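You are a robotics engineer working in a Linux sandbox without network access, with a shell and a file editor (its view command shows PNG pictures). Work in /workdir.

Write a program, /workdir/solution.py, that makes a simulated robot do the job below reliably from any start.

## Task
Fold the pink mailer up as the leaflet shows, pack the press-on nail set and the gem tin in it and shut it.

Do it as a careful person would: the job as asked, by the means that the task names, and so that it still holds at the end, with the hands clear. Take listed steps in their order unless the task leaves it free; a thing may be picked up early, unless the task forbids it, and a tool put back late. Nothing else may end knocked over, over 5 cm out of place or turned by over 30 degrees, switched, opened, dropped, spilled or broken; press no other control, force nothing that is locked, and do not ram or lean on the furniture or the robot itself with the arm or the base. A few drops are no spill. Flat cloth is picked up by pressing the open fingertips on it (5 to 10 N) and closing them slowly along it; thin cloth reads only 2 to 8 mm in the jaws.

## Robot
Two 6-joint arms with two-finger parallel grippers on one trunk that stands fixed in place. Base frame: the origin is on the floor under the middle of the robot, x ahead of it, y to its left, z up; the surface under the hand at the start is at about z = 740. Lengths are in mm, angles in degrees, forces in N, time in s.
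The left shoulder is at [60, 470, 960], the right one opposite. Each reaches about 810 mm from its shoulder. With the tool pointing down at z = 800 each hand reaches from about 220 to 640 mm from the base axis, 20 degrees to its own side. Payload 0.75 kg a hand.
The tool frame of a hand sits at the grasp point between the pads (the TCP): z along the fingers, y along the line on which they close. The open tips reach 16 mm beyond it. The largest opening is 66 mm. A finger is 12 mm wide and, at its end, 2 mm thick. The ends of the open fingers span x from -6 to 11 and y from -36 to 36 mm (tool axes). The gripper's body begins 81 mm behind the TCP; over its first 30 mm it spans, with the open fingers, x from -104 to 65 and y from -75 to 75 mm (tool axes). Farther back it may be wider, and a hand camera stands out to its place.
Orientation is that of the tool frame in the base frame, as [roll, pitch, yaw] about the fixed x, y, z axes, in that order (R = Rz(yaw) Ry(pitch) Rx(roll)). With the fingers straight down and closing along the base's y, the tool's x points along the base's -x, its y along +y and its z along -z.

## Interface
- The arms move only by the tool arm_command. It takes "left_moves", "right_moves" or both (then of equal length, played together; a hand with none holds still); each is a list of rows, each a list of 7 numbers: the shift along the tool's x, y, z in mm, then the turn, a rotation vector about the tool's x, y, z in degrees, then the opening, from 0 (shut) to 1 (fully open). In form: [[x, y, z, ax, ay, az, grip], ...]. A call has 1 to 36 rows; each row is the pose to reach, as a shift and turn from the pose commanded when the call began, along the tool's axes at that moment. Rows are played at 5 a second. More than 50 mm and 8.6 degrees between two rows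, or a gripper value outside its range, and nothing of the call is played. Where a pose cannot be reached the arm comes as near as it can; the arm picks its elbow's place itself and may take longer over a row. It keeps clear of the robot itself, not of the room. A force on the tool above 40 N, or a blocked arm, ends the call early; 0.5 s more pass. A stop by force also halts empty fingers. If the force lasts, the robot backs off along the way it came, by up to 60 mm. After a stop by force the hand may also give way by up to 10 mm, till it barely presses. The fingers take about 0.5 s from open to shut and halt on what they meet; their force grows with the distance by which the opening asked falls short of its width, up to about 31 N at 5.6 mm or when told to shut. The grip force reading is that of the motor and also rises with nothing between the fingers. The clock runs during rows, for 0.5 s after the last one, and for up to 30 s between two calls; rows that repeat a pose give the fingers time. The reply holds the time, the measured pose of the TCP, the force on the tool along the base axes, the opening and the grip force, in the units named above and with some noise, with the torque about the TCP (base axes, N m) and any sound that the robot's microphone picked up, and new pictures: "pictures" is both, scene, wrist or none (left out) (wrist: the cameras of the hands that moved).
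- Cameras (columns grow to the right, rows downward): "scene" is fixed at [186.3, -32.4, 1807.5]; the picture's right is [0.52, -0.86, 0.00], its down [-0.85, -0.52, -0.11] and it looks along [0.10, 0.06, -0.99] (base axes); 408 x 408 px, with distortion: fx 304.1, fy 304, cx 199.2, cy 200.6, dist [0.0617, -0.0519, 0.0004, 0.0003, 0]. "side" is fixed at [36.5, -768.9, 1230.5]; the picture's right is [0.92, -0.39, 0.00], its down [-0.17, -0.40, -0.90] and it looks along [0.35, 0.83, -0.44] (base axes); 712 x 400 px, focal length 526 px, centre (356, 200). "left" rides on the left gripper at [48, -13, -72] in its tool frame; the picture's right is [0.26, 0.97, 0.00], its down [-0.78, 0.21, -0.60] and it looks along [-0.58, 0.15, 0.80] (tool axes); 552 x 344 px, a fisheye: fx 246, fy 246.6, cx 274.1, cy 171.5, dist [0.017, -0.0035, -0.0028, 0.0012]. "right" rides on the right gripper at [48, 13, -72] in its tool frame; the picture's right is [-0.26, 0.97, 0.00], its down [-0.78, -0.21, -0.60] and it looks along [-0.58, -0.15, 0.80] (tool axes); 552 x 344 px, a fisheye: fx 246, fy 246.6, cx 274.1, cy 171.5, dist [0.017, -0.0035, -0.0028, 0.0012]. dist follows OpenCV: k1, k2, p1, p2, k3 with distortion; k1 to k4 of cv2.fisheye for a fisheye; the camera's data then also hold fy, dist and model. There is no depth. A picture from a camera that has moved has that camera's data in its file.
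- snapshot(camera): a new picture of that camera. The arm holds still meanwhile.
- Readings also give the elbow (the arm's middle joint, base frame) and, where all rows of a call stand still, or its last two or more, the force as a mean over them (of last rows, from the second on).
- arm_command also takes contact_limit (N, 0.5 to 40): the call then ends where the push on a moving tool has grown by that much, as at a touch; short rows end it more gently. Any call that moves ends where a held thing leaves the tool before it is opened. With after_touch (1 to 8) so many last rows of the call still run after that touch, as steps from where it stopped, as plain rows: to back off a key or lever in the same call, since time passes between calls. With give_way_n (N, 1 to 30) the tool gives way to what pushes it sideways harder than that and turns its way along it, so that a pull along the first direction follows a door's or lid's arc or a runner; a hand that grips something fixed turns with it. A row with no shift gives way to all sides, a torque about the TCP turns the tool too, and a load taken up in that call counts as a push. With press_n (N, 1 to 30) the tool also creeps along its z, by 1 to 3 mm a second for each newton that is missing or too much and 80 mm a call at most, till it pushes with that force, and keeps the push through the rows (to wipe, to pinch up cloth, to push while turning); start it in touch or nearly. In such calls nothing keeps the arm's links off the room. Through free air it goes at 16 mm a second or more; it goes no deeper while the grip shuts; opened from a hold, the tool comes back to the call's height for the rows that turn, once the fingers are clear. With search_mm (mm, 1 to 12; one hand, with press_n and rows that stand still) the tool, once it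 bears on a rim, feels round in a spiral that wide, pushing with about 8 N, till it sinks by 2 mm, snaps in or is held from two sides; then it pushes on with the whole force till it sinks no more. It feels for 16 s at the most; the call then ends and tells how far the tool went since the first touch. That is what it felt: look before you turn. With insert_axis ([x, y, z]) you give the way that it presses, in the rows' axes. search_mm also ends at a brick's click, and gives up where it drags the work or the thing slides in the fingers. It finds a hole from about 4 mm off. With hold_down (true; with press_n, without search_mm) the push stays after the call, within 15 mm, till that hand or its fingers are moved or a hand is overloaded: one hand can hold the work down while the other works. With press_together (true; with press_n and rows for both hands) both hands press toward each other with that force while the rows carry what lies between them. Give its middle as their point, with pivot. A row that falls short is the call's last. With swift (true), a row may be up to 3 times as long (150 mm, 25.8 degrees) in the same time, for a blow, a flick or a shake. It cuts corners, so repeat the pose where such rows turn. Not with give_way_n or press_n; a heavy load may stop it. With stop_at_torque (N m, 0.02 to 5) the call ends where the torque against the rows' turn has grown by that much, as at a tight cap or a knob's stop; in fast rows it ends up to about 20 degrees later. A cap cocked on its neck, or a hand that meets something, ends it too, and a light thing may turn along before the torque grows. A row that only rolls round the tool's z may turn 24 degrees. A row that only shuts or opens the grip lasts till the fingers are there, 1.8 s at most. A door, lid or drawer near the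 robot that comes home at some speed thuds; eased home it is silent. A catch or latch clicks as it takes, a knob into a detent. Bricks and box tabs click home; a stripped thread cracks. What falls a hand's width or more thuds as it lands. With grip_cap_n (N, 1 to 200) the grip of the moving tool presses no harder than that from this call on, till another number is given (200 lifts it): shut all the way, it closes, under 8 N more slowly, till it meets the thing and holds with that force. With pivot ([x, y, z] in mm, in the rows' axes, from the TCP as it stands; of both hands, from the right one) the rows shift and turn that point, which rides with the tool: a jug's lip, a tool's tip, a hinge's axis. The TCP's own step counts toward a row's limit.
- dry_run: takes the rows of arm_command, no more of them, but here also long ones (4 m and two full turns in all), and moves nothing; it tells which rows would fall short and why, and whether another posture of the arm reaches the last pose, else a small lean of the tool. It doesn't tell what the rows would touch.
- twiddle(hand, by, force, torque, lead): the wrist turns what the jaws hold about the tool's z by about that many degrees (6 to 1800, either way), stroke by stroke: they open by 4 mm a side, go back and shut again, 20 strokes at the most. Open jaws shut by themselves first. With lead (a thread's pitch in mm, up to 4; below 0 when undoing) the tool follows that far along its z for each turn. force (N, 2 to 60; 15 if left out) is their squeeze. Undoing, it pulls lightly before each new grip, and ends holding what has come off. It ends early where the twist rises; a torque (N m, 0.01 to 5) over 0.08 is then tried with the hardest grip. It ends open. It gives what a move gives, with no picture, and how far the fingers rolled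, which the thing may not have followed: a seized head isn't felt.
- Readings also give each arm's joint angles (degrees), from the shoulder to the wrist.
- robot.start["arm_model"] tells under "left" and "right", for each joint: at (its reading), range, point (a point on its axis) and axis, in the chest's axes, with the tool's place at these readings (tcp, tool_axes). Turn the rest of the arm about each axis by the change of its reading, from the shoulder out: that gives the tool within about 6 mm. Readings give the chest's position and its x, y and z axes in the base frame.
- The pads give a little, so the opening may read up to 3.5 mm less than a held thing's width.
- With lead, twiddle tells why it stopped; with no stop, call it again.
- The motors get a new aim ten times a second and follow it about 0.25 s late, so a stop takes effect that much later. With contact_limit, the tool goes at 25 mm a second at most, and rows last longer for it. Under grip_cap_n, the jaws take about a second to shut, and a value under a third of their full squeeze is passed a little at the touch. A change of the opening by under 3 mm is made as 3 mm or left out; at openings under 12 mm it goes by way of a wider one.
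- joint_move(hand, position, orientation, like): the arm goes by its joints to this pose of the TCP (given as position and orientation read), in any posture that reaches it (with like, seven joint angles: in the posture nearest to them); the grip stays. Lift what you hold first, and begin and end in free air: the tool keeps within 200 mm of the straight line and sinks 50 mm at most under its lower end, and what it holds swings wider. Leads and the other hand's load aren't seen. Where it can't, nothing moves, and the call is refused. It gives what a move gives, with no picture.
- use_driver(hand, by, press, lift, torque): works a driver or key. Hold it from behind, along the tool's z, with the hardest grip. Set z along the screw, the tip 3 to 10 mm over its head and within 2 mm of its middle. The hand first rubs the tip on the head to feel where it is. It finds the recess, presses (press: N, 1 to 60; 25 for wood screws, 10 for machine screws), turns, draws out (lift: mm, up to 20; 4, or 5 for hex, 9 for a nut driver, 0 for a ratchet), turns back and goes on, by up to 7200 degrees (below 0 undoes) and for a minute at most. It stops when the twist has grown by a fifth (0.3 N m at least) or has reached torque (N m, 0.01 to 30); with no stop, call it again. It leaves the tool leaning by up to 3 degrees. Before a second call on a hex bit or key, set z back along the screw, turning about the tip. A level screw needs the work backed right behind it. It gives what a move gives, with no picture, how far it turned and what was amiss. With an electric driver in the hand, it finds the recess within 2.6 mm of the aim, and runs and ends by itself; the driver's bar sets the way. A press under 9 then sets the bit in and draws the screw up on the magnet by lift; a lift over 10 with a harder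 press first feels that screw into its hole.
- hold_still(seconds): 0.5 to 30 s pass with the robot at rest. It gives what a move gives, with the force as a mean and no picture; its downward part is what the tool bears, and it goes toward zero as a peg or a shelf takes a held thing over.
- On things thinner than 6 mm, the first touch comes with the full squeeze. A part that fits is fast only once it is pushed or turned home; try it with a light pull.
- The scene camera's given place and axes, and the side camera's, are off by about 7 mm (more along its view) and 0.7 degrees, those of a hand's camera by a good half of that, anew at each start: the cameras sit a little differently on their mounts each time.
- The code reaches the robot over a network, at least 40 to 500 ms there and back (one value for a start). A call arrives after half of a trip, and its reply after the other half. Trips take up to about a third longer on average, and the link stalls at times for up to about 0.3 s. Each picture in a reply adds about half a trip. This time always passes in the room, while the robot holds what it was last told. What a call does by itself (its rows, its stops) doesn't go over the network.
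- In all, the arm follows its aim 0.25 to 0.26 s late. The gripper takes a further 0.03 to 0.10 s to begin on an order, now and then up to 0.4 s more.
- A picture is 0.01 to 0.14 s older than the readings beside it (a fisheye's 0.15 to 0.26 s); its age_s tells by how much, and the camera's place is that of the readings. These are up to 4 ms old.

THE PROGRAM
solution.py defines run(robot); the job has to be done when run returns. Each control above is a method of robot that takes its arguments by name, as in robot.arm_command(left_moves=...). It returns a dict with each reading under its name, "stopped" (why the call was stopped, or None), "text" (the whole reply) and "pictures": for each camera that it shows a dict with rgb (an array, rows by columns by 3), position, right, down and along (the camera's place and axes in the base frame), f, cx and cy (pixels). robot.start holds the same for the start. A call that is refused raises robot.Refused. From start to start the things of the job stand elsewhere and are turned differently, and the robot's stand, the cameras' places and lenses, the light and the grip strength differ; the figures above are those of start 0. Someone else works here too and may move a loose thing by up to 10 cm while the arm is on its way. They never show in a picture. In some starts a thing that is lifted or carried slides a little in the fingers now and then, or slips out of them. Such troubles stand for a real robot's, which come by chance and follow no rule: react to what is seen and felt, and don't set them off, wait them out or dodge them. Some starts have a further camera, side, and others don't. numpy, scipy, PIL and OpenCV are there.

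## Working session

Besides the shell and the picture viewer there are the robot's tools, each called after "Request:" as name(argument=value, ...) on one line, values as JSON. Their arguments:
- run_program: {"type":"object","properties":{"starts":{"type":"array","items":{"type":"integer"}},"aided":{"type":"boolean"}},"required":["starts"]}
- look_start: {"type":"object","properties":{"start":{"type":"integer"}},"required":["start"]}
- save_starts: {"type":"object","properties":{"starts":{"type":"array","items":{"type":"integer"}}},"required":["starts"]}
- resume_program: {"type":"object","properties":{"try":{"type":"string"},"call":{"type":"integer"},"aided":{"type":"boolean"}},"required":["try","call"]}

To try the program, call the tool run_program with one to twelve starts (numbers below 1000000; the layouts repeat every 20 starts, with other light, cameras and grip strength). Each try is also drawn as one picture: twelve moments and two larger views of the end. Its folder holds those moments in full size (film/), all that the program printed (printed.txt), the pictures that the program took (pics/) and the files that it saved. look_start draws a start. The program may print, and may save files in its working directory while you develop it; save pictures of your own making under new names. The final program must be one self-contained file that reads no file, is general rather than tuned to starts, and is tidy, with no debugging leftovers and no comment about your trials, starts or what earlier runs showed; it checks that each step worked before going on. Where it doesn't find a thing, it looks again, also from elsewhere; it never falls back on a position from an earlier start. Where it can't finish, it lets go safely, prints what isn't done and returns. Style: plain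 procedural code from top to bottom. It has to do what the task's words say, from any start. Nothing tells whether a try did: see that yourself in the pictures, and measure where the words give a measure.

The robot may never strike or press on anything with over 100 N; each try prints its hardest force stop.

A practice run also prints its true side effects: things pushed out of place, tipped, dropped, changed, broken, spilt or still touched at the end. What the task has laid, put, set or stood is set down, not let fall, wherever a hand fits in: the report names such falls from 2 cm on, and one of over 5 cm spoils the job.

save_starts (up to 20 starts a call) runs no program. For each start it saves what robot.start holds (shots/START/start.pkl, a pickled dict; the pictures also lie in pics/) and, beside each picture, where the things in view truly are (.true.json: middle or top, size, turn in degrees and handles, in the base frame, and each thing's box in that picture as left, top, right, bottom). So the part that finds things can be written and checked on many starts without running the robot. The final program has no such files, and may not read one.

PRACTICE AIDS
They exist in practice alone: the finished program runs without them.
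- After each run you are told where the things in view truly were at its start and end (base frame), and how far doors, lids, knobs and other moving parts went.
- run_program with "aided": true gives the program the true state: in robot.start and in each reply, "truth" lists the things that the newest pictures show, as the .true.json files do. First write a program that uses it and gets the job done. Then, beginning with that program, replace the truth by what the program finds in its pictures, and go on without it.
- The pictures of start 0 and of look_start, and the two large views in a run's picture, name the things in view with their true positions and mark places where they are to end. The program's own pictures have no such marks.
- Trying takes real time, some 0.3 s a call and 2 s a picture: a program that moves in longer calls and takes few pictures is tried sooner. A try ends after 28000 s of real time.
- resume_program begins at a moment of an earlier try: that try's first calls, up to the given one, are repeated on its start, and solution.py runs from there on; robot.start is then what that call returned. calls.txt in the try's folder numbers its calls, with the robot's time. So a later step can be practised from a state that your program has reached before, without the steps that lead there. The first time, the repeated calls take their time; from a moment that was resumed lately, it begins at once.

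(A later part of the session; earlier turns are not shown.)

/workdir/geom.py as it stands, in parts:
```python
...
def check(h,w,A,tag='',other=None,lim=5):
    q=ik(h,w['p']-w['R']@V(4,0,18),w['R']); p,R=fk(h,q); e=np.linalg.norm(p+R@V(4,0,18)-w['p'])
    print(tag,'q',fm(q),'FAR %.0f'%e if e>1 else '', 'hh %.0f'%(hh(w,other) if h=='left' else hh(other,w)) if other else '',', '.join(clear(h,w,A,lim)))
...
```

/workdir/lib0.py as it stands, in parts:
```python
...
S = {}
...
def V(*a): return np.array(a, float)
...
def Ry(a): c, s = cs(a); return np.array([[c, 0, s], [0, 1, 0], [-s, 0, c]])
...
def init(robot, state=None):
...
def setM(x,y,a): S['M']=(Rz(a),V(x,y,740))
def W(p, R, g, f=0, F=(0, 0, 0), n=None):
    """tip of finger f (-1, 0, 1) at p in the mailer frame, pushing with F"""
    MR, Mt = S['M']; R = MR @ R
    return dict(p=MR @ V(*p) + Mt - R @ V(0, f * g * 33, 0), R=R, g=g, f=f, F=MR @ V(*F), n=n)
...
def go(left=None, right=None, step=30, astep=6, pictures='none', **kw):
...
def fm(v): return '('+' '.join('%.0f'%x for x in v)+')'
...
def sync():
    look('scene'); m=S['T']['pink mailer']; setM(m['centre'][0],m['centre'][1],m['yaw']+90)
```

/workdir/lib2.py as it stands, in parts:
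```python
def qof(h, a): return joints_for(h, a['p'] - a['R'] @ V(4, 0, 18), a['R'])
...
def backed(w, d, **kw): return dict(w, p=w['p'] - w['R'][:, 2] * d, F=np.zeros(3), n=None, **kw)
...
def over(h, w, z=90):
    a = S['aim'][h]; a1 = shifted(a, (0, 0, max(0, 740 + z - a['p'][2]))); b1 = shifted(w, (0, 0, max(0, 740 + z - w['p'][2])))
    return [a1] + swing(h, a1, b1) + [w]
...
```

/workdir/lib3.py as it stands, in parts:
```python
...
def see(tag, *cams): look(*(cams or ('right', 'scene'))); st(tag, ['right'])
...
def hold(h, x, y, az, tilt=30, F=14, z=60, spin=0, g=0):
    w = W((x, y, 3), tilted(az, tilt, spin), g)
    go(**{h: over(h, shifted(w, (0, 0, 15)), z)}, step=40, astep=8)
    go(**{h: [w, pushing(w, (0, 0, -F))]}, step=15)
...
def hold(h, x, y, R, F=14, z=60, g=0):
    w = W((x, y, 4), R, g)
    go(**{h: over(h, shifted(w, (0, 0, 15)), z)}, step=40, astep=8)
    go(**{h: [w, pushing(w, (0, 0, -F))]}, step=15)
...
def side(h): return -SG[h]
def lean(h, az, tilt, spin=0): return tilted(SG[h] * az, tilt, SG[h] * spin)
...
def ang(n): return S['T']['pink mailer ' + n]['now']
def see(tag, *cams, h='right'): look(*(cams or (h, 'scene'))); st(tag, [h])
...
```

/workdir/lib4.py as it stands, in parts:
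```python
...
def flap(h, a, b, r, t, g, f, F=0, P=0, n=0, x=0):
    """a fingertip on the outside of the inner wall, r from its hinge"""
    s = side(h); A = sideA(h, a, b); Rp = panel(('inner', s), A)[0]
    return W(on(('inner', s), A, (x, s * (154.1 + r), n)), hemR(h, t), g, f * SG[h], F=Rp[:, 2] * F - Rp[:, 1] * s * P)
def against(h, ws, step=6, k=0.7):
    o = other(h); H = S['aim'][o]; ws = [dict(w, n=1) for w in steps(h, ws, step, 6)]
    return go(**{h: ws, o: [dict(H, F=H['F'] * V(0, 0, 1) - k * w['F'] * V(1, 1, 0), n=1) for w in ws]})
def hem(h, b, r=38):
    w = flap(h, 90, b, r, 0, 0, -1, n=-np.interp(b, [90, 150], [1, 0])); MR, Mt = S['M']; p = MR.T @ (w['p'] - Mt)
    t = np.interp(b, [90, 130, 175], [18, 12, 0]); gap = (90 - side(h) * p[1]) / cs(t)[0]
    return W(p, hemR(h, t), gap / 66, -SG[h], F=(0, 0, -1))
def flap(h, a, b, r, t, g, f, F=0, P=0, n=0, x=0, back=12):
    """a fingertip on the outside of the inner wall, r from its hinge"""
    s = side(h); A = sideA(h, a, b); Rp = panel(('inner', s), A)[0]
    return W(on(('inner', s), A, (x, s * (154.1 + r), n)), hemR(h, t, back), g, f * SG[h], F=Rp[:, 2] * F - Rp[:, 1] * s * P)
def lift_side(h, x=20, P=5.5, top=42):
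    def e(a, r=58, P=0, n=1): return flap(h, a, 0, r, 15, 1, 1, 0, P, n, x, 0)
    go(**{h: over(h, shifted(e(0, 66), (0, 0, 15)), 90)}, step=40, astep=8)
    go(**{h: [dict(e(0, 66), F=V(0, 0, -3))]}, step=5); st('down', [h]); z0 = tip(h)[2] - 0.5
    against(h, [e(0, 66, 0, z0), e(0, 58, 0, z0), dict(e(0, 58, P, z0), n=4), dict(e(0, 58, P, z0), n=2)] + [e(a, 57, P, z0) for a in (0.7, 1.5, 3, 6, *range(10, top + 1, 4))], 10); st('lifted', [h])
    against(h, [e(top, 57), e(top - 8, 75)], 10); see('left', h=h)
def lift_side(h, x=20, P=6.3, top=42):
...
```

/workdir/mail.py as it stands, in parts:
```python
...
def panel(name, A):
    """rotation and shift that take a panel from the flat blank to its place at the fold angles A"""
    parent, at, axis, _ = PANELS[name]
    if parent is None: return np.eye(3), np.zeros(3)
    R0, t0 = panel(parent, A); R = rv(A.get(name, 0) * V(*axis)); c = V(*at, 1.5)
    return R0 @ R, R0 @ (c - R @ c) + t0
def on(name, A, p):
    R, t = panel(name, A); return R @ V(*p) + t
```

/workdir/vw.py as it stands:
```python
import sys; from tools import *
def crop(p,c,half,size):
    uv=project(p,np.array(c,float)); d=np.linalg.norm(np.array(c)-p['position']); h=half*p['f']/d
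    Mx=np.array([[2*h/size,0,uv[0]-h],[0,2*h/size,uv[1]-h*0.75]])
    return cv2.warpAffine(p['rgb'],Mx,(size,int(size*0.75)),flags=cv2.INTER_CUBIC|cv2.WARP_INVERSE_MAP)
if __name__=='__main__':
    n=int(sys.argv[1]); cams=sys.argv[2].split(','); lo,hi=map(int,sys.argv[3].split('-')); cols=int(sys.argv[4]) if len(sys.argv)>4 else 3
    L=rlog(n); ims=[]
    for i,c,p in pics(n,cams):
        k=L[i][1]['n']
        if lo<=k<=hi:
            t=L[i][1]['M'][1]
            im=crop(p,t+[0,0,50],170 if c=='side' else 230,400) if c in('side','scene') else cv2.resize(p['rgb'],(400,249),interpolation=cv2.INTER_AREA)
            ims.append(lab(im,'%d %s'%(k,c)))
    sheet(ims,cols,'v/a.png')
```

```bash
cd /workdir && cat runs/025*/log.txt | grep -v WARN | cut -c1-190
```

```text
126 lifted R(19 -179 78)e(-1 4 -2)F(1 -3 -5) | fw=50 bw=62 row=28 rwt=17 riw=13 rfe=78 rbe=78 rlw=10 | (370 9 742) -83.0 
129 left R(20 -208 69)e(-0 -0 -1)F(9 6 -4) | fw=50 bw=62 row=8 rwt=3 rfe=78 rbe=78 rlw=10 | (370 9 742) -83.0 
STOPPED 130  ['right hand row 3 (row 3: joint 6 at its end (1 is at the shoulder); short by 10.0 mm and 5.0 degrees)']
133 under R(4 -223 58)e(0 0 0)F(8 5 -4) | fw=50 bw=62 row=8 rwt=3 rfe=78 rbe=78 rlw=10 | (370 9 742) -83.0 
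STOPPED 134  ['right hand row 1 (row 1: joint 6 at its end (1 is at the shoulder); short by 23.0 mm and 5.0 degrees)']
137 a50 R(5 -223 58)e(0 0 0)F(5 1 -2) | fw=50 bw=62 row=8 rwt=3 rfe=78 rbe=78 rlw=10 | (370 9 742) -83.0 
141 a90 R(-2 -87 112)e(-2 2 2)F(-5 -7 1) | fw=50 bw=62 row=8 rwt=3 rfe=78 rbe=78 rlw=10 | (370 9 742) -83.0 
145 b45 R(-3 -55 97)e(-3 -1 1)F(-7 -9 2) | fw=50 bw=62 row=8 rwt=3 rfe=78 rbe=78 rlw=10 | (370 9 742) -83.0 
149 b85 R(-0 -44 67)e(0 -2 -0)F(-5 -9 2) | fw=50 bw=62 row=8 rwt=3 rfe=78 rbe=78 rlw=10 | (370 9 742) -83.0 
153 swap R(-1 -45 62)e(-2 -1 -1)F(8 9 -4) | fw=50 bw=62 row=8 rwt=3 rfe=78 rbe=78 rlw=10 | (370 9 742) -83.0 
157 hem 120 43.8 0.0 R(0 -49 44)e(0 -2 0)F(-6 -7 2) | fw=50 bw=62 row=8 rwt=3 rfe=78 rbe=78 rlw=10 | (370 9 742) -83.0 
161 hem 150 28.7 0.2 R(1 -62 29)e(1 -1 0)F(-6 -6 3) | fw=50 bw=62 row=8 rwt=3 rfe=78 rbe=78 rlw=10 | (370 9 742) -83.0 
165 hem 170 16.8 0.1 R(-0 -75 24)e(-0 -2 0)F(-6 -7 2) | fw=50 bw=62 row=8 rwt=3 rfe=78 rbe=78 rlw=10 | (370 9 742) -83.0 
169 hem 180 9.6 0.0 R(-0 -81 23)e(-0 -1 0)F(-2 -2 1) | fw=50 bw=62 row=8 rwt=3 rfe=78 rbe=78 rlw=10 | (370 9 742) -83.0 
```

```bash
cd /workdir && cat > p1.py <<'E'
from geom import *
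for f in '234': exec(open('lib%s.py'%f).read())
setM(368,0,5)
for t,b,sp in ((35,0,180),(35,0,150),(35,0,-150),(35,0,-130),(35,-10,-150),(8,0,180),(8,0,-170),(20,8,-160)):
  print(t,b,sp,[fm(qof('right',W((0,y,z),Ry(-b)@lean('right',90,t,sp),1,1))[3:]) for y,z in ((-225,15),(-185,20),(-150,80),(-90,105))])
E
python p1.py
```

```text
35 0 180 ['(57 42 149)', '(56 40 155)', '(47 44 172)', '(40 46 -174)']
35 0 150 ['(55 44 -179)', '(54 42 -173)', '(45 46 -158)', '(40 48 -144)']
35 0 -150 ['(60 41 115)', '(60 39 121)', '(49 43 140)', '(42 44 154)']
35 0 -130 ['(62 40 92)', '(62 38 98)', '(50 42 117)', '(44 42 132)']
35 -10 -150 ['(50 51 129)', '(50 50 135)', '(45 54 148)', '(42 56 160)']
8 0 180 ['(8 44 -157)', '(7 47 -151)', '(5 57 -145)', '(4 66 -139)']
8 0 -170 ['(8 43 -167)', '(7 46 -161)', '(5 57 -155)', '(4 65 -148)']
20 8 -160 ['(34 26 154)', '(28 27 165)', '(17 36 -179)', '(11 43 -167)']
```

```bash
cd /workdir && sed -i '$ d' lib4.py && cat > e21.py <<'E'
def main(robot):
    init(robot,(20,121)); h='right'; sync()
    lift_side(h)
    if ang('right inner wall')+ang('right wall top')+ang('right outer wall')<8: return
    against(h,[flap(h,33,28,52,8,1,1,1,2,x=15,back=0),flap(h,42,26,44,10,1,1,1,x=10,back=2),flap(h,50,24,42,11,1,1,1,x=5,back=4)]); see('a50',h,'side','scene')
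    go(right=[flap(h,a,24,42,15,1,1,1,back=a/8) for a in range(58,91,8)]); see('a90',h,'side','scene')
    go(right=[flap(h,90,b,42,15,1,1,1.5) for b in range(32,57,8)]); see('b56',h,'side','scene')
    go(right=[flap(h,90,b,40,15,1,1,1.5) for b in range(65,86,10)]); see('b85',h,'side','scene')
    go(right=[dict(flap(h,90,88,40,15,0,1,1.5),n=4),dict(hem(h,90),n=5)]); see('swap',h,'side','scene')
    last=90
    for b in (120,150,170,180):
        go(right=[hem(h,c) for c in np.linspace(last,b,5)[1:]]); see('hem %d %.1f %.1f'%(b,S['r']['right_opening'],S['r']['right_finger_force']),h,'side','scene'); last=b
E
./mk e21.py
```

```text
(no output)
```

Request:
resume_program(try="020_start18", call=121, aided=true)

```text
start 18: the program ran to its end; ended at 263 s after 41 calls; force stops 0; side effects: order box right inner is still touched; order box left side is still touched; picture: runs/026_start18/film.png
truly, at the start (base frame, mm): pink mailer middle [347.0, 48.0, 741.0], turned -82.0 degrees; press-on nail set middle [299.0, -318.0, 748.0], turned -120.0 degrees; pink mailer inside top [351.0, 49.0, 743.0], turned -82.0 degrees; gem tin middle [313.0, 308.0, 748.0], turned -62.0 degrees; pink mailer right inner wall middle [373.0, -133.0, 741.0], turned to -0.0 degrees (shut 90.0, open 0.0); pink mailer right wall top middle [369.0, -101.0, 741.0], turned to -0.0 degrees (shut 90.0, open 0.0); pink mailer right outer wall middle [364.0, -69.0, 741.0], turned to -0.0 degrees (shut 90.0, open 0.0); pink mailer right front ear middle [284.0, -70.0, 741.0], turned to -0.0 degrees (shut 90.0, open 0.0); pink mailer right back ear middle [441.0, -47.0, 741.0], turned to 0.0 degrees (shut 90.0, open 0.0); pink mailer left wall top middle [325.0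, 197.0, 741.0], turned to -0.0 degrees (shut 90.0, open 0.0); pink mailer left inner wall middle [321.0, 229.0, 741.0], turned to -0.0 degrees (shut 90.0, open 0.0); pink mailer left outer wall middle [330.0, 165.0, 741.0], turned to -0.0 degrees (shut 90.0, open 0.0); pink mailer left back ear middle [410.0, 166.0, 741.0], turned to 0.0 degrees (shut 90.0, open 0.0); pink mailer right lid wing middle [520.0, -26.0, 741.0], turned to 0.0 degrees (shut 90.0, open 0.0); pink mailer left front ear middle [253.0, 143.0, 741.0], turned to -0.0 degrees (shut 90.0, open 0.0); pink mailer left lid wing middle [492.0, 169.0, 741.0], turned to 0.0 degrees (shut 90.0, open 0.0)
truly, at the end (base frame, mm): pink mailer middle [370.0, 9.0, 741.0], turned -83.0 degrees; press-on nail set middle [299.0, -318.0, 748.0], turned -120.0 degrees; pink mailer inside top [374.0, 9.0, 743.0], turned -83.0 degrees; gem tin middle [313.0, 308.0, 748.0], turned -62.0 degrees; pink mailer right inner wall middle [378.0, -56.0, 788.0], turned to 104.4 degrees (shut 90.0, open 0.0); pink mailer left wall top middle [351.0, 159.0, 741.0], turned to 1.0 degrees (shut 90.0, open 0.0); pink mailer right wall top middle [381.0, -80.0, 804.0], turned to 28.3 degrees (shut 90.0, open 0.0); pink mailer left outer wall middle [356.0, 126.0, 741.0], turned to -0.1 degrees (shut 90.0, open 0.0); pink mailer left inner wall middle [347.0, 190.0, 742.0], turned to -0.0 degrees (shut 90.0, open 0.0); pink mailer right outer wall middle [381.0, -80.0, 771.0], turned to 87.6 degrees (shut 90.0, open 0.0); pink mailer right front ear middle [331.0, -82.0, 777.0], turned to 87.6 degrees (shut 90.0, open 0.0); pink mailer right back ear middle [428.0, -70.0, 777.0], turned to 88.0 degrees (shut 90.0, open 0.0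); pink mailer left back ear middle [423.0, 124.0, 765.0], turned to -1.2 degrees (shut 90.0, open 0.0); pink mailer left front ear middle [289.0, 107.0, 764.0], turned to 0.1 degrees (shut 90.0, open 0.0); pink mailer front wall middle [302.0, 0.0, 765.0], turned to 52.7 degrees (shut 90.0, open 0.0); pink mailer back wall middle [437.0, 17.0, 767.0], turned to 58.0 degrees (shut 90.0, open 0.0)
truly, parts that move: pink mailer right inner wall turns from 90 (shut) to 0 (open) degrees: -0 at the start, -0 to 108.5 on the way, 104.4 at the end; pink mailer right wall top turns from 90 (shut) to 0 (open) degrees: -0 at the start, -0 to 46.7 on the way, 28.3 at the end; pink mailer right outer wall turns from 90 (shut) to 0 (open) degrees: -0 at the start, -0 to 103.3 on the way, 87.6 at the end; pink mailer right front ear turns from 90 (shut) to 0 (open) degrees: -0 at the start, -0 to 113.7 on the way, 87.6 at the end; pink mailer right back ear turns from 90 (shut) to 0 (open) degrees: 0 at the start, 0 to 118.5 on the way, 88 at the end; pink mailer left wall top turns from 90 (shut) to 0 (open) degrees: -0 at the start, -0 to 1 on the way, 1 at the end; pink mailer left inner wall turns from 90 (shut) to 0 (open) degrees: -0 at the start, -0 to -0 on the way, -0 at the end; pink mailer left outer wall turns from 90 (shut) to 0 (open) degrees: -0 at the start, -0.3 to 2.6 on the way, -0.1 at the end
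```

```bash
cd /workdir && cat runs/026*/log.txt | grep -v WARN | cut -c1-190;  python vw.py 26 side,right 128-170 4
```

```text
126 lifted R(19 -179 78)e(-1 4 -2)F(1 -3 -5) | fw=50 bw=62 row=28 rwt=17 riw=13 rfe=78 rbe=78 rlw=10 | (370 9 742) -83.0 
130 a50 R(6 -143 92)e(1 -2 -1)F(10 5 -3) | fw=50 bw=62 low=3 row=45 rwt=18 riw=8 rfe=78 rbe=78 rlw=10 | (370 9 746) -83.0 3
134 a90 R(1 -71 105)e(1 -2 -1)F(-7 -9 2) | fw=50 bw=62 low=2 row=91 rwt=16 riw=6 rfe=92 rbe=92 rlw=10 | (370 9 745) -83.0 3
138 b56 R(1 -52 89)e(1 -3 0)F(-5 -9 4) | fw=50 bw=60 row=102 rwt=24 riw=11 rfe=109 rbe=116 rlw=10 | (370 9 742) -83.0 
142 b85 R(1 -40 70)e(0 1 4)F(-4 -7 6) | fw=51 bw=58 row=103 rwt=46 riw=24 rfe=114 rbe=118 rlw=10 | (370 9 741) -83.0 
146 swap R(-5 -25 81)e(-5 19 17)F(4 12 6) | fw=49 bw=58 row=81 rwt=34 riw=77 rfe=82 rbe=84 rlw=10 | (370 9 742) -83.0 
150 hem 120 41.8 0.1 R(-3 -25 71)e(-2 24 26)F(-8 -2 18) | fw=50 bw=58 row=88 rwt=22 riw=103 rfe=88 rbe=88 rlw=10 | (370 9 741) -83.0 
154 hem 150 27.3 0.1 R(1 -35 60)e(1 27 30)F(-8 -1 21) | fw=51 bw=58 row=88 rwt=24 riw=102 rfe=88 rbe=88 rlw=10 | (370 9 741) -83.0 
158 hem 170 14.8 0.1 R(2 -46 53)e(3 29 29)F(-5 1 17) | fw=52 bw=58 row=88 rwt=26 riw=104 rfe=88 rbe=88 rlw=10 | (370 9 741) -83.0 
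162 hem 180 8.7 0.1 R(2 -52 51)e(2 29 28)F(1 8 17) | fw=53 bw=58 row=88 rwt=28 riw=104 rfe=88 rbe=88 rlw=10 | (370 9 741) -83.0 
```

View /workdir/v/a.png

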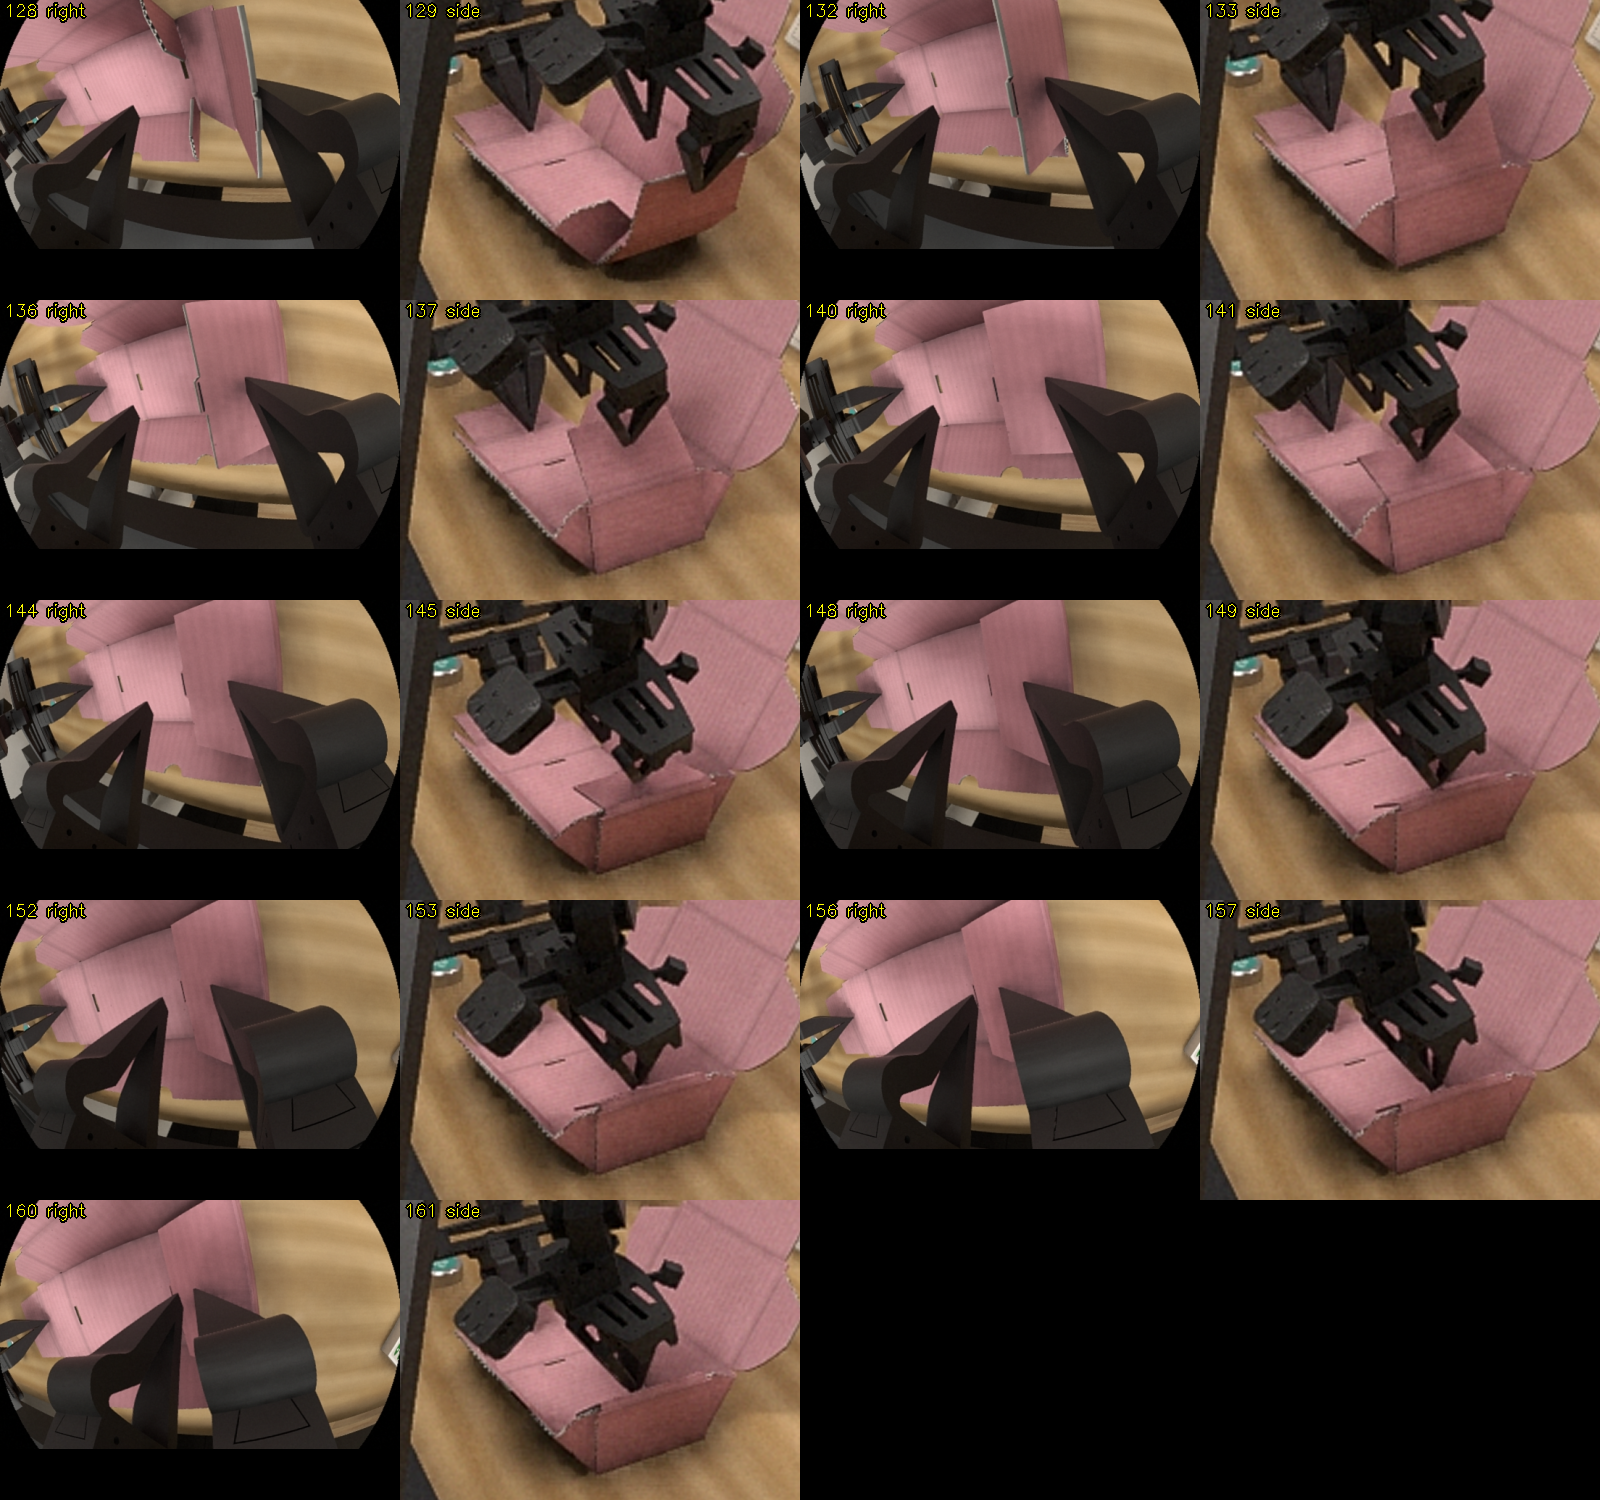

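```bash
cd /workdir && cat >> lib4.py <<'E'
def ear(h, wall, a, e, gap=0, F=1.1, r=35, u=22):
    s = side(h); k = 1 if wall == 'back' else -1; name = (wall[0] + 'ear', s); A = {wall: a, name: e}
    R = lean(h, np.interp(e, [0, 60, 150], [100, 85, 62]), np.interp(e, [60, 150], [45, 38]), 180) if k > 0 else lean(h, np.interp(e, [0, 60, 150], [80, 90, 100]), 45, 90)
    return W(on(name, A, (k * (51.5 + u), s * (85 + r), -np.interp(e, [0, 60], [9, 5]) - gap)), R, 0, F=panel(name, A)[0][:, 2] * F)
def fold_ear(h, wall, top=146):
    a = ang(wall + ' wall')
    go(**{h: over(h, ear(h, wall, a, 0, 12, 0, 70, 26), 90)}, step=40, astep=8)
    go(**{h: [ear(h, wall, a, 0, 12, 0, u=26)]}, step=15); last = 0
    for e in (90, top):
        go(**{h: [ear(h, wall, a + 6 * min(b / 90, 1), b, u=np.interp(b, [80, top], [26, 15])) for b in np.linspace(last, e, 8)[1:]]}); see('%s ear %d' % (wall, e), 'scene', h=h); last = e
    go(**{h: [ear(h, wall, a + 6, b, F=0, u=np.interp(b, [80, top], [8, 15])) for b in range(top - 10, 60, -15)]}); go(**{h: [backed(S['aim'][h], 60)]}); see('left', 'scene', h=h)
def roller(h, x, y, z, gap, F=0, t=50, L=25, spin=-90):
    R = lean(h, 90, t, spin); d = V(5 + 0.286 * L, 0, -L) if R[2, 0] < 0 else V(-5 - 0.49 * L, 0, -L)
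    return W(V(x, side(h) * y, z) - R @ d, R, gap / 66, F=(0, 0, -F))
E
cat > p1.py <<'E'
from geom import *
for f in '234': exec(open('lib%s.py'%f).read())
setM(368,0,5)
for sp in (90,-90):
  for a,y,z,gap in ((58,94,62,66),(90,86,48,8)):
    A={'front':a,'back':a,('fear',1):85,('bear',1):85}
    w=roller('left',0,y,z,gap,spin=sp); check('left',w,A,'%d %.1f'%(sp,w['R'][2,0]),hem('right',130),lim=8)
E
python p1.py
```

```text
90 -0.8 q (40 31 115 99 33 -134)  hh 98 tip+1/bearL 8, fin+1/bearL 0, tip-1/fearL 8, fin-1/fearL 0
90 -0.8 q (41 34 113 102 33 -136)  hh 93 rail/wingL 0, fin+1/bearL 0, fin-1/fearL 0
-90 0.8 q (40 31 115 99 34 46)  hh 98 fin+1/fearL 0, fin-1/bearL 0
-90 0.8 q (40 34 113 102 33 43)  hh 97 rail/wingL 0, fin+1/fearL 0, fin-1/bearL 0
```

```bash
cd /workdir && cat > p1.py <<'E'
from geom import *
for f in '234': exec(open('lib%s.py'%f).read())
setM(368,0,5)
for sp,t,L in ((90,60,20),(-90,60,20),(90,55,15),(-90,55,15),(90,65,22)):
  for a,y,z,gap in ((58,94,62,66),(90,86,48,8)):
    A={'front':a,'back':a,('fear',1):85,('bear',1):85}
    w=roller('left',0,y,z,gap,spin=sp,t=t,L=L); check('left',w,A,'%d %d'%(sp,t),hem('right',130),lim=20)
E
python p1.py | sed 's/\(tip\|fin\).1.[a-zA-Z]* [0-9]*,\? \?//g'
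```

```text
90 60 q (37 33 118 113 45 -150)  hh 103 
90 60 q (38 36 117 115 45 -152)  hh 105 rail/wingL 0, 
-90 60 q (36 34 119 113 45 29)  hh 100 
-90 60 q (37 37 117 115 45 28)  hh 102 rail/wingL 2, d405/table 9, d405/innerL 6, 
90 55 q (37 31 118 106 39 -143)  hh 107 
90 55 q (38 34 116 109 39 -145)  hh 109 rail/wingL 0, 
-90 55 q (37 32 118 107 40 36)  hh 105 
-90 55 q (38 34 117 110 39 34)  hh 107 rail/wingL 2, d405/innerL 18, 
90 65 q (36 36 119 117 50 -155)  hh 101 
90 65 q (37 38 117 119 51 -157)  hh 103 rail/wingL 0, 
```

```bash
cd /workdir && cat >> lib4.py <<'E'
def roller(h, x, y, z, gap, F=0, t=58, L=20, spin=90):
    R = lean(h, np.interp(gap, [10, 50], [80, 90]), t, spin); d = V(5 + 0.286 * L, 0, -L) if R[2, 0] < 0 else V(-5 - 0.49 * L, 0, -L)
    return W(V(x, side(h) * y, z) - R @ d, R, gap / 66, F=(0, 0, -F))
E
cat > e23.py <<'E'
def main(robot):
    init(robot,(20,121)); h='left'; sync()
    hold('right',0,-145,lean('right',90,35,90),F=20,z=100); sync()
    fold_ear(h,'back'); sync(); fold_ear(h,'front'); sync()
    fw,bw=ang('front wall'),ang('back wall'); x=(fw-bw)*0.5
    go(left=over(h,roller(h,x,94,72,66),110),step=40,astep=8); see('above',h,'side','scene',h=h)
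    go(left=[roller(h,x,94,62,66),roller(h,x,94,62,66,9)],step=3); see('down',h,'side','scene',h=h)
    for x,y,z,gap in ((x/2,92,61,56),(0,90,59,42),(0,88,54,24),(0,86,48,10),(0,86,46,4)):
        go(left=[roller(h,x,y,z,gap,10,)|dict(n=4)]); see('gap %d'%gap,h,'side','scene',h=h)
E
./mk e23.py
```

```text
(no output)
```

Request:
resume_program(try="020_start18", call=121, aided=true)

```text
start 18: the program ran to its end; ended at 296 s after 54 calls; force stops 0; side effects: order box right side is still touched; order box right roll is still touched; picture: runs/027_start18/film.png
truly, at the start (base frame, mm): pink mailer middle [347.0, 48.0, 741.0], turned -82.0 degrees; press-on nail set middle [299.0, -318.0, 748.0], turned -120.0 degrees; pink mailer inside top [351.0, 49.0, 743.0], turned -82.0 degrees; gem tin middle [313.0, 308.0, 748.0], turned -62.0 degrees; pink mailer right inner wall middle [373.0, -133.0, 741.0], turned to -0.0 degrees (shut 90.0, open 0.0); pink mailer right wall top middle [369.0, -101.0, 741.0], turned to -0.0 degrees (shut 90.0, open 0.0); pink mailer right outer wall middle [364.0, -69.0, 741.0], turned to -0.0 degrees (shut 90.0, open 0.0); pink mailer right front ear middle [284.0, -70.0, 741.0], turned to -0.0 degrees (shut 90.0, open 0.0); pink mailer right back ear middle [441.0, -47.0, 741.0], turned to 0.0 degrees (shut 90.0, open 0.0); pink mailer left wall top middle [325.0, 197.0, 741.0], turned to -0.0 degrees (shut 90.0, open 0.0); pink mailer left inner wall middle [321.0, 229.0, 741.0], turned to -0.0 degrees (shut 90.0, open 0.0); pink mailer left outer wall middle [330.0, 165.0, 741.0], turned to -0.0 degrees (shut 90.0, open 0.0); pink mailer left back ear middle [410.0, 166.0, 741.0], turned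 to 0.0 degrees (shut 90.0, open 0.0); pink mailer right lid wing middle [520.0, -26.0, 741.0], turned to 0.0 degrees (shut 90.0, open 0.0); pink mailer left front ear middle [253.0, 143.0, 741.0], turned to -0.0 degrees (shut 90.0, open 0.0); pink mailer left lid wing middle [492.0, 169.0, 741.0], turned to 0.0 degrees (shut 90.0, open 0.0)
truly, at the end (base frame, mm): pink mailer middle [375.0, 10.0, 742.0], turned -85.0 degrees; press-on nail set middle [299.0, -318.0, 748.0], turned -120.0 degrees; pink mailer inside top [379.0, 11.0, 743.0], turned -85.0 degrees; gem tin middle [313.0, 308.0, 748.0], turned -62.0 degrees; pink mailer right wall top middle [388.0, -140.0, 741.0], turned to 0.5 degrees (shut 90.0, open 0.0); pink mailer right outer wall middle [385.0, -107.0, 741.0], turned to -0.0 degrees (shut 90.0, open 0.0); pink mailer right inner wall middle [391.0, -172.0, 742.0], turned to -0.0 degrees (shut 90.0, open 0.0); pink mailer left outer wall middle [364.0, 128.0, 742.0], turned to 0.0 degrees (shut 90.0, open 0.0); pink mailer left front ear middle [296.0, 111.0, 763.0], turned to 0.1 degrees (shut 90.0, open 0.0); pink mailer left back ear middle [405.0, 107.0, 774.0], turned to 68.9 degrees (shut 90.0, open 0.0); pink mailer right back ear middle [421.0, -75.0, 775.0], turned to 78.0 degrees (shut 90.0, open 0.0); pink mailer left wall top middle [361.0, 161.0, 742.0], turned to 0.0 degrees (shut 90.0, open 0.0); pink mailer right front ear middle [331.0, -83.0, 777.0], turned to 78.1 degrees (shut 90.0, open 0.0); pink mailer left inner wall middle [358.0, 193.0, 742.0], turned to 0.0 degrees (shut 90.0, open 0.0); pink mailer front wall middle [305.0, 4.0, 764.0], turned to 50.5 degrees (shut 90.0, open 0.0); pink mailer back wall middle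 [434.0, 16.0, 770.0], turned to 73.3 degrees (shut 90.0, open 0.0)
truly, parts that move: pink mailer right inner wall turns from 90 (shut) to 0 (open) degrees: -0 at the start, -0 to -0 on the way, -0 at the end; pink mailer right wall top turns from 90 (shut) to 0 (open) degrees: -0 at the start, -0 to 0.8 on the way, 0.5 at the end; pink mailer right outer wall turns from 90 (shut) to 0 (open) degrees: -0 at the start, -0 to 1.5 on the way, -0 at the end; pink mailer right front ear turns from 90 (shut) to 0 (open) degrees: -0 at the start, -0 to 78.2 on the way, 78.1 at the end; pink mailer right back ear turns from 90 (shut) to 0 (open) degrees: 0 at the start, 0 to 78.1 on the way, 78 at the end; pink mailer left wall top turns from 90 (shut) to 0 (open) degrees: -0 at the start, -0 to 0.7 on the way, 0 at the end; pink mailer left inner wall turns from 90 (shut) to 0 (open) degrees: -0 at the start, -0 to -0 on the way, 0 at the end; pink mailer left outer wall turns from 90 (shut) to 0 (open) degrees: -0 at the start, -0.1 to -0 on the way, 0 at the end
```

```bash
cd /workdir && cat runs/027*/log.txt | cut -c1-170
```

```text
130 back ear 90 L(28 93 36)e(0 1 -1)F(4 -0 -4) | fw=50 bw=79 lbe=78 rfe=78 rbe=78 rlw=10 | (370 9 744) -83.0 2
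WARN 130 left [ 45.8  31.1 116.  115.3  10.9 119.3]
132 back ear 146 L(35 60 25)e(1 0 1)F(-2 6 6) | fw=50 bw=63 lbe=142 rfe=78 rbe=78 rlw=10 | (370 9 742) -83.0 
WARN 132 left [ 47.6  32.6 113.9 121.    7.3 114.3]
135 left L(24 149 63)e(-1 -1 1)F(3 -5 -7) | fw=50 bw=63 lbe=75 rfe=78 rbe=78 rlw=10 | (370 9 742) -83.0 
WARN 136 left [  47.6   20.3  145.   143.4   30.8 -177.6]
STOPPED 138  ["left hand row 19 (row 19: the arm would meet the robot's body; short by 16.0 mm and 0.0 degrees)"]
WARN 138 left [  48.6   19.3  143.5  142.7   28.4 -175.5]
STOPPED 139  ["left hand row 1 (row 1: the arm would meet the robot's body; short by 16.0 mm and 0.0 degrees)"]
WARN 139 left [  47.6   21.4  140.9  139.    28.5 -172.6]
STOPPED 140  ["left hand row 1 (row 1: the arm would meet the robot's body; short by 27.0 mm and 1.0 degrees)"]
141 front ear 90 L(-84 155 52)e(0 0 0)F(1 -0 2) | fw=50 bw=63 lbe=75 rfe=78 rbe=78 rlw=10 | (370 9 742) -83.0 
143 front ear 146 L(-47 61 23)e(-8 1 -5)F(-4 5 5) | fw=50 bw=63 lbe=75 rfe=78 rbe=78 rlw=10 | (370 9 742) -83.0 
146 left L(-37 152 62)e(-4 2 -3)F(3 -4 -6) | fw=50 bw=63 lbe=75 rfe=78 rbe=78 rlw=10 | (370 9 742) -83.0 
151 above L(-11 73 67)e(-4 1 -4)F(-2 4 4) | fw=50 bw=63 lbe=75 rfe=78 rbe=78 rlw=10 | (370 9 742) -83.0 
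155 down L(-14 71 55)e(-7 -1 -6)F(-5 4 12) | fw=50 bw=67 lbe=76 rfe=78 rbe=78 rlw=10 | (370 9 742) -83.0 
159 gap 56 L(-18 68 51)e(-15 -1 -9)F(-8 7 13) | fw=50 bw=76 lbe=79 rfe=78 rbe=78 rlw=10 | (370 9 742) -83.0 
163 gap 42 L(-11 68 43)e(-11 1 -14)F(-1 0 8) | fw=50 bw=86 lbe=76 rfe=78 rbe=78 rlw=10 | (375 10 742) -85.0 
167 gap 24 L(-7 77 29)e(-8 12 -23)F(2 -0 3) | fw=50 bw=73 lbe=69 rfe=78 rbe=78 rlw=10 | (375 10 742) -85.0 
WARN 167 left [  42.2   33.3  123.1  134.3   37.7 -170.2]
171 gap 10 L(-7 76 23)e(-9 13 -24)F(2 0 3) | fw=50 bw=73 lbe=69 rfe=78 rbe=78 rlw=10 | (375 10 742) -85.0 
WARN 171 left [  42.2   33.4  123.1  134.3   37.7 -170.3]
175 gap 4 L(-7 76 21)e(-9 13 -23)F(1 1 2) | fw=50 bw=73 lbe=69 rfe=78 rbe=78 rlw=10 | (375 10 742) -85.0 
```

```bash
cd /workdir && sed -i 's/\[80, 90, 100\]), 45, 90)/[96, 98, 100]), 45, 90)/' lib4.py && sed -i 's/e, \[0, 60, 150\], \[100, 85, 62\]), np.interp(e, \[60, 150\], \[45, 38\])/e, [0, 60, 150], [100, 85, 66]), np.interp(e, [60, 150], [45, 42])/' lib4.py && ./mk e23.py
```

```text
(no output)
```

Request:
resume_program(try="020_start18", call=121, aided=true)

```text
start 18: the program ran to its end; ended at 296 s after 54 calls; force stops 0; side effects: order box right side is still touched; order box right roll is still touched; order box left front ear is still touched; order box left back ear is still touched; picture: runs/028_start18/film.png
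truly, at the start (base frame, mm): pink mailer middle [347.0, 48.0, 741.0], turned -82.0 degrees; press-on nail set middle [299.0, -318.0, 748.0], turned -120.0 degrees; pink mailer inside top [351.0, 49.0, 743.0], turned -82.0 degrees; gem tin middle [313.0, 308.0, 748.0], turned -62.0 degrees; pink mailer right inner wall middle [373.0, -133.0, 741.0], turned to -0.0 degrees (shut 90.0, open 0.0); pink mailer right wall top middle [369.0, -101.0, 741.0], turned to -0.0 degrees (shut 90.0, open 0.0); pink mailer right outer wall middle [364.0, -69.0, 741.0], turned to -0.0 degrees (shut 90.0, open 0.0); pink mailer right front ear middle [284.0, -70.0, 741.0], turned to -0.0 degrees (shut 90.0, open 0.0); pink mailer right back ear middle [441.0, -47.0, 741.0], turned to 0.0 degrees (shut 90.0, open 0.0); pink mailer left wall top middle [325.0, 197.0, 741.0], turned to -0.0 degrees (shut 90.0, open 0.0); pink mailer left inner wall middle [321.0, 229.0, 741.0], turned to -0.0 degrees (shut 90.0, open 0.0); pink mailer left outer wall middle [330.0, 165.0, 741.0], turned to -0.0 degrees (shut 90.0, open 0.0); pink mailer left back ear middle [410.0, 166.0, 741.0], turned to 0.0 degrees (shut 90.0, open 0.0); pink mailer right lid wing middle [520.0, -26.0, 741.0], turned to 0.0 degrees (shut 90.0, open 0.0); pink mailer left front ear middle [253.0, 143.0, 741.0], turned to -0.0 degrees (shut 90.0, open 0.0); pink mailer left lid wing middle [492.0, 169.0, 741.0], turned to 0.0 degrees (shut 90.0, open 0.0)
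truly, at the end (base frame, mm): pink mailer middle [371.0, 9.0, 742.0], turned -83.0 degrees; press-on nail set middle [299.0, -318.0, 748.0], turned -120.0 degrees; pink mailer inside top [375.0, 9.0, 743.0], turned -83.0 degrees; gem tin middle [313.0, 308.0, 748.0], turned -62.0 degrees; pink mailer right wall top middle [389.0, -141.0, 742.0], turned to 1.6 degrees (shut 90.0, open 0.0); pink mailer right outer wall middle [385.0, -108.0, 741.0], turned to -0.1 degrees (shut 90.0, open 0.0); pink mailer right inner wall middle [392.0, -173.0, 742.0], turned to -0.0 degrees (shut 90.0, open 0.0); pink mailer left back ear middle [389.0, 103.0, 769.0], turned to 71.9 degrees (shut 90.0, open 0.0); pink mailer left front ear middle [305.0, 96.0, 776.0], turned to 65.0 degrees (shut 90.0, open 0.0); pink mailer left outer wall middle [357.0, 126.0, 742.0], turned to 0.2 degrees (shut 90.0, open 0.0); pink mailer right back ear middle [409.0, -77.0, 769.0], turned to 78.0 degrees (shut 90.0, open 0.0); pink mailer right front ear middle [328.0, -87.0, 777.0], turned to 78.0 degrees (shut 90.0, open 0.0); pink mailer left lid wing middle [406.0, 112.0, 851.0], turned to 0.0 degrees (shut 90.0, open 0.0); pink mailer back wall middle [421.0, 15.0, 771.0], turned to 92.4 degrees (shut 90.0, open 0.0); pink mailer front wall middle [301.0, 0.0, 763.0], turned to 48.7 degrees (shut 90.0, open 0.0); pink mailer right lid wing middle [426.0, -84.0, 850.0], turned to 9.9 degrees (shut 90.0, open 0.0)
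truly, parts that move: pink mailer right inner wall turns from 90 (shut) to 0 (open) degrees: -0 at the start, -0 to -0 on the way, -0 at the end; pink mailer right wall top turns from 90 (shut) to 0 (open) degrees: -0 at the start, -0 to 2 on the way, 1.6 at the end; pink mailer right outer wall turns from 90 (shut) to 0 (open) degrees: -0 at the start, -0.1 to 7.5 on the way, -0.1 at the end; pink mailer right front ear turns from 90 (shut) to 0 (open) degrees: -0 at the start, -0 to 78.2 on the way, 78 at the end; pink mailer right back ear turns from 90 (shut) to 0 (open) degrees: 0 at the start, 0 to 78.1 on the way, 78 at the end; pink mailer left wall top turns from 90 (shut) to 0 (open) degrees: -0 at the start, -0 to 0.7 on the way, -0 at the end; pink mailer left inner wall turns from 90 (shut) to 0 (open) degrees: -0 at the start, -0 to -0 on the way, -0 at the end; pink mailer left outer wall turns from 90 (shut) to 0 (open) degrees: -0 at the start, -0.1 to 0.2 on the way, 0.2 at the end
```

```bash
cd /workdir && cat runs/028*/log.txt | cut -c1-170; python vw.py 28 side,left 147-175 4
```

```text
130 back ear 90 L(28 93 36)e(-1 1 -2)F(4 -1 -5) | fw=50 bw=77 lbe=78 rfe=78 rbe=78 rlw=10 | (370 9 744) -83.0 1
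WARN 130 left [ 46.8  33.7 114.2 133.   11.4 102. ]
132 back ear 146 L(35 60 26)e(1 0 1)F(-3 7 5) | fw=50 bw=64 lbe=141 rfe=78 rbe=78 rlw=10 | (370 9 742) -83.0 
135 left L(24 150 63)e(-1 -0 1)F(3 -5 -8) | fw=50 bw=64 lbe=74 rfe=78 rbe=78 rlw=10 | (370 9 742) -83.0 
141 front ear 90 L(-34 93 41)e(2 1 0)F(-5 8 4) | fw=57 bw=64 lfe=68 lbe=74 row=8 rwt=2 rfe=78 rbe=78 rlw=10 | (370 7 757) -83.0 9
143 front ear 146 L(-37 61 26)e(2 1 -2)F(-3 8 4) | fw=50 bw=64 lfe=138 lbe=74 row=6 rwt=2 rfe=78 rbe=78 rlw=10 | (370 8 752) -83.0 6
146 left L(-27 149 67)e(-0 -1 2)F(4 -5 -7) | fw=49 bw=64 lfe=73 lbe=74 rwt=2 rfe=78 rbe=78 rlw=10 | (370 9 742) -83.0 
151 above L(-7 70 73)e(-0 -1 3)F(-3 4 4) | fw=49 bw=64 lfe=73 lbe=74 rwt=2 rfe=78 rbe=78 rlw=10 | (370 9 742) -83.0 
155 down L(-10 71 56)e(-3 -0 -5)F(-4 2 7) | fw=50 bw=64 lfe=64 lbe=74 rwt=2 rfe=78 rbe=78 rlw=10 | (370 9 742) -83.0 
159 gap 56 L(-8 70 55)e(-5 0 -5)F(-8 7 12) | fw=50 bw=66 lfe=62 lbe=76 rwt=2 rfe=78 rbe=78 rlw=10 | (370 9 742) -83.0 
163 gap 42 L(-5 66 51)e(-6 -1 -6)F(-3 3 11) | fw=50 bw=71 lfe=60 lbe=78 rwt=2 rfe=78 rbe=78 rlw=10 | (370 9 742) -83.0 
167 gap 24 L(-5 69 42)e(-7 3 -10)F(0 1 10) | fw=48 bw=84 lfe=61 lbe=72 rwt=2 rfe=78 rbe=78 rlw=10 | (371 9 742) -83.0 
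WARN 167 left [  42.2   33.3  123.1  134.3   37.7 -170.2]
171 gap 10 L(-4 68 36)e(-6 5 -10)F(-1 3 12) | fw=49 bw=90 lfe=64 lbe=73 rwt=2 rfe=78 rbe=78 rlw=10 | (371 9 741) -83.0 
WARN 171 left [  42.2   33.4  123.1  134.3   37.7 -170.3]
175 gap 4 L(-4 68 34)e(-6 5 -10)F(-3 3 13) | fw=49 bw=92 lfe=65 lbe=72 rwt=2 rfe=78 rbe=78 rlw=10 | (371 9 742) -83.0 
```

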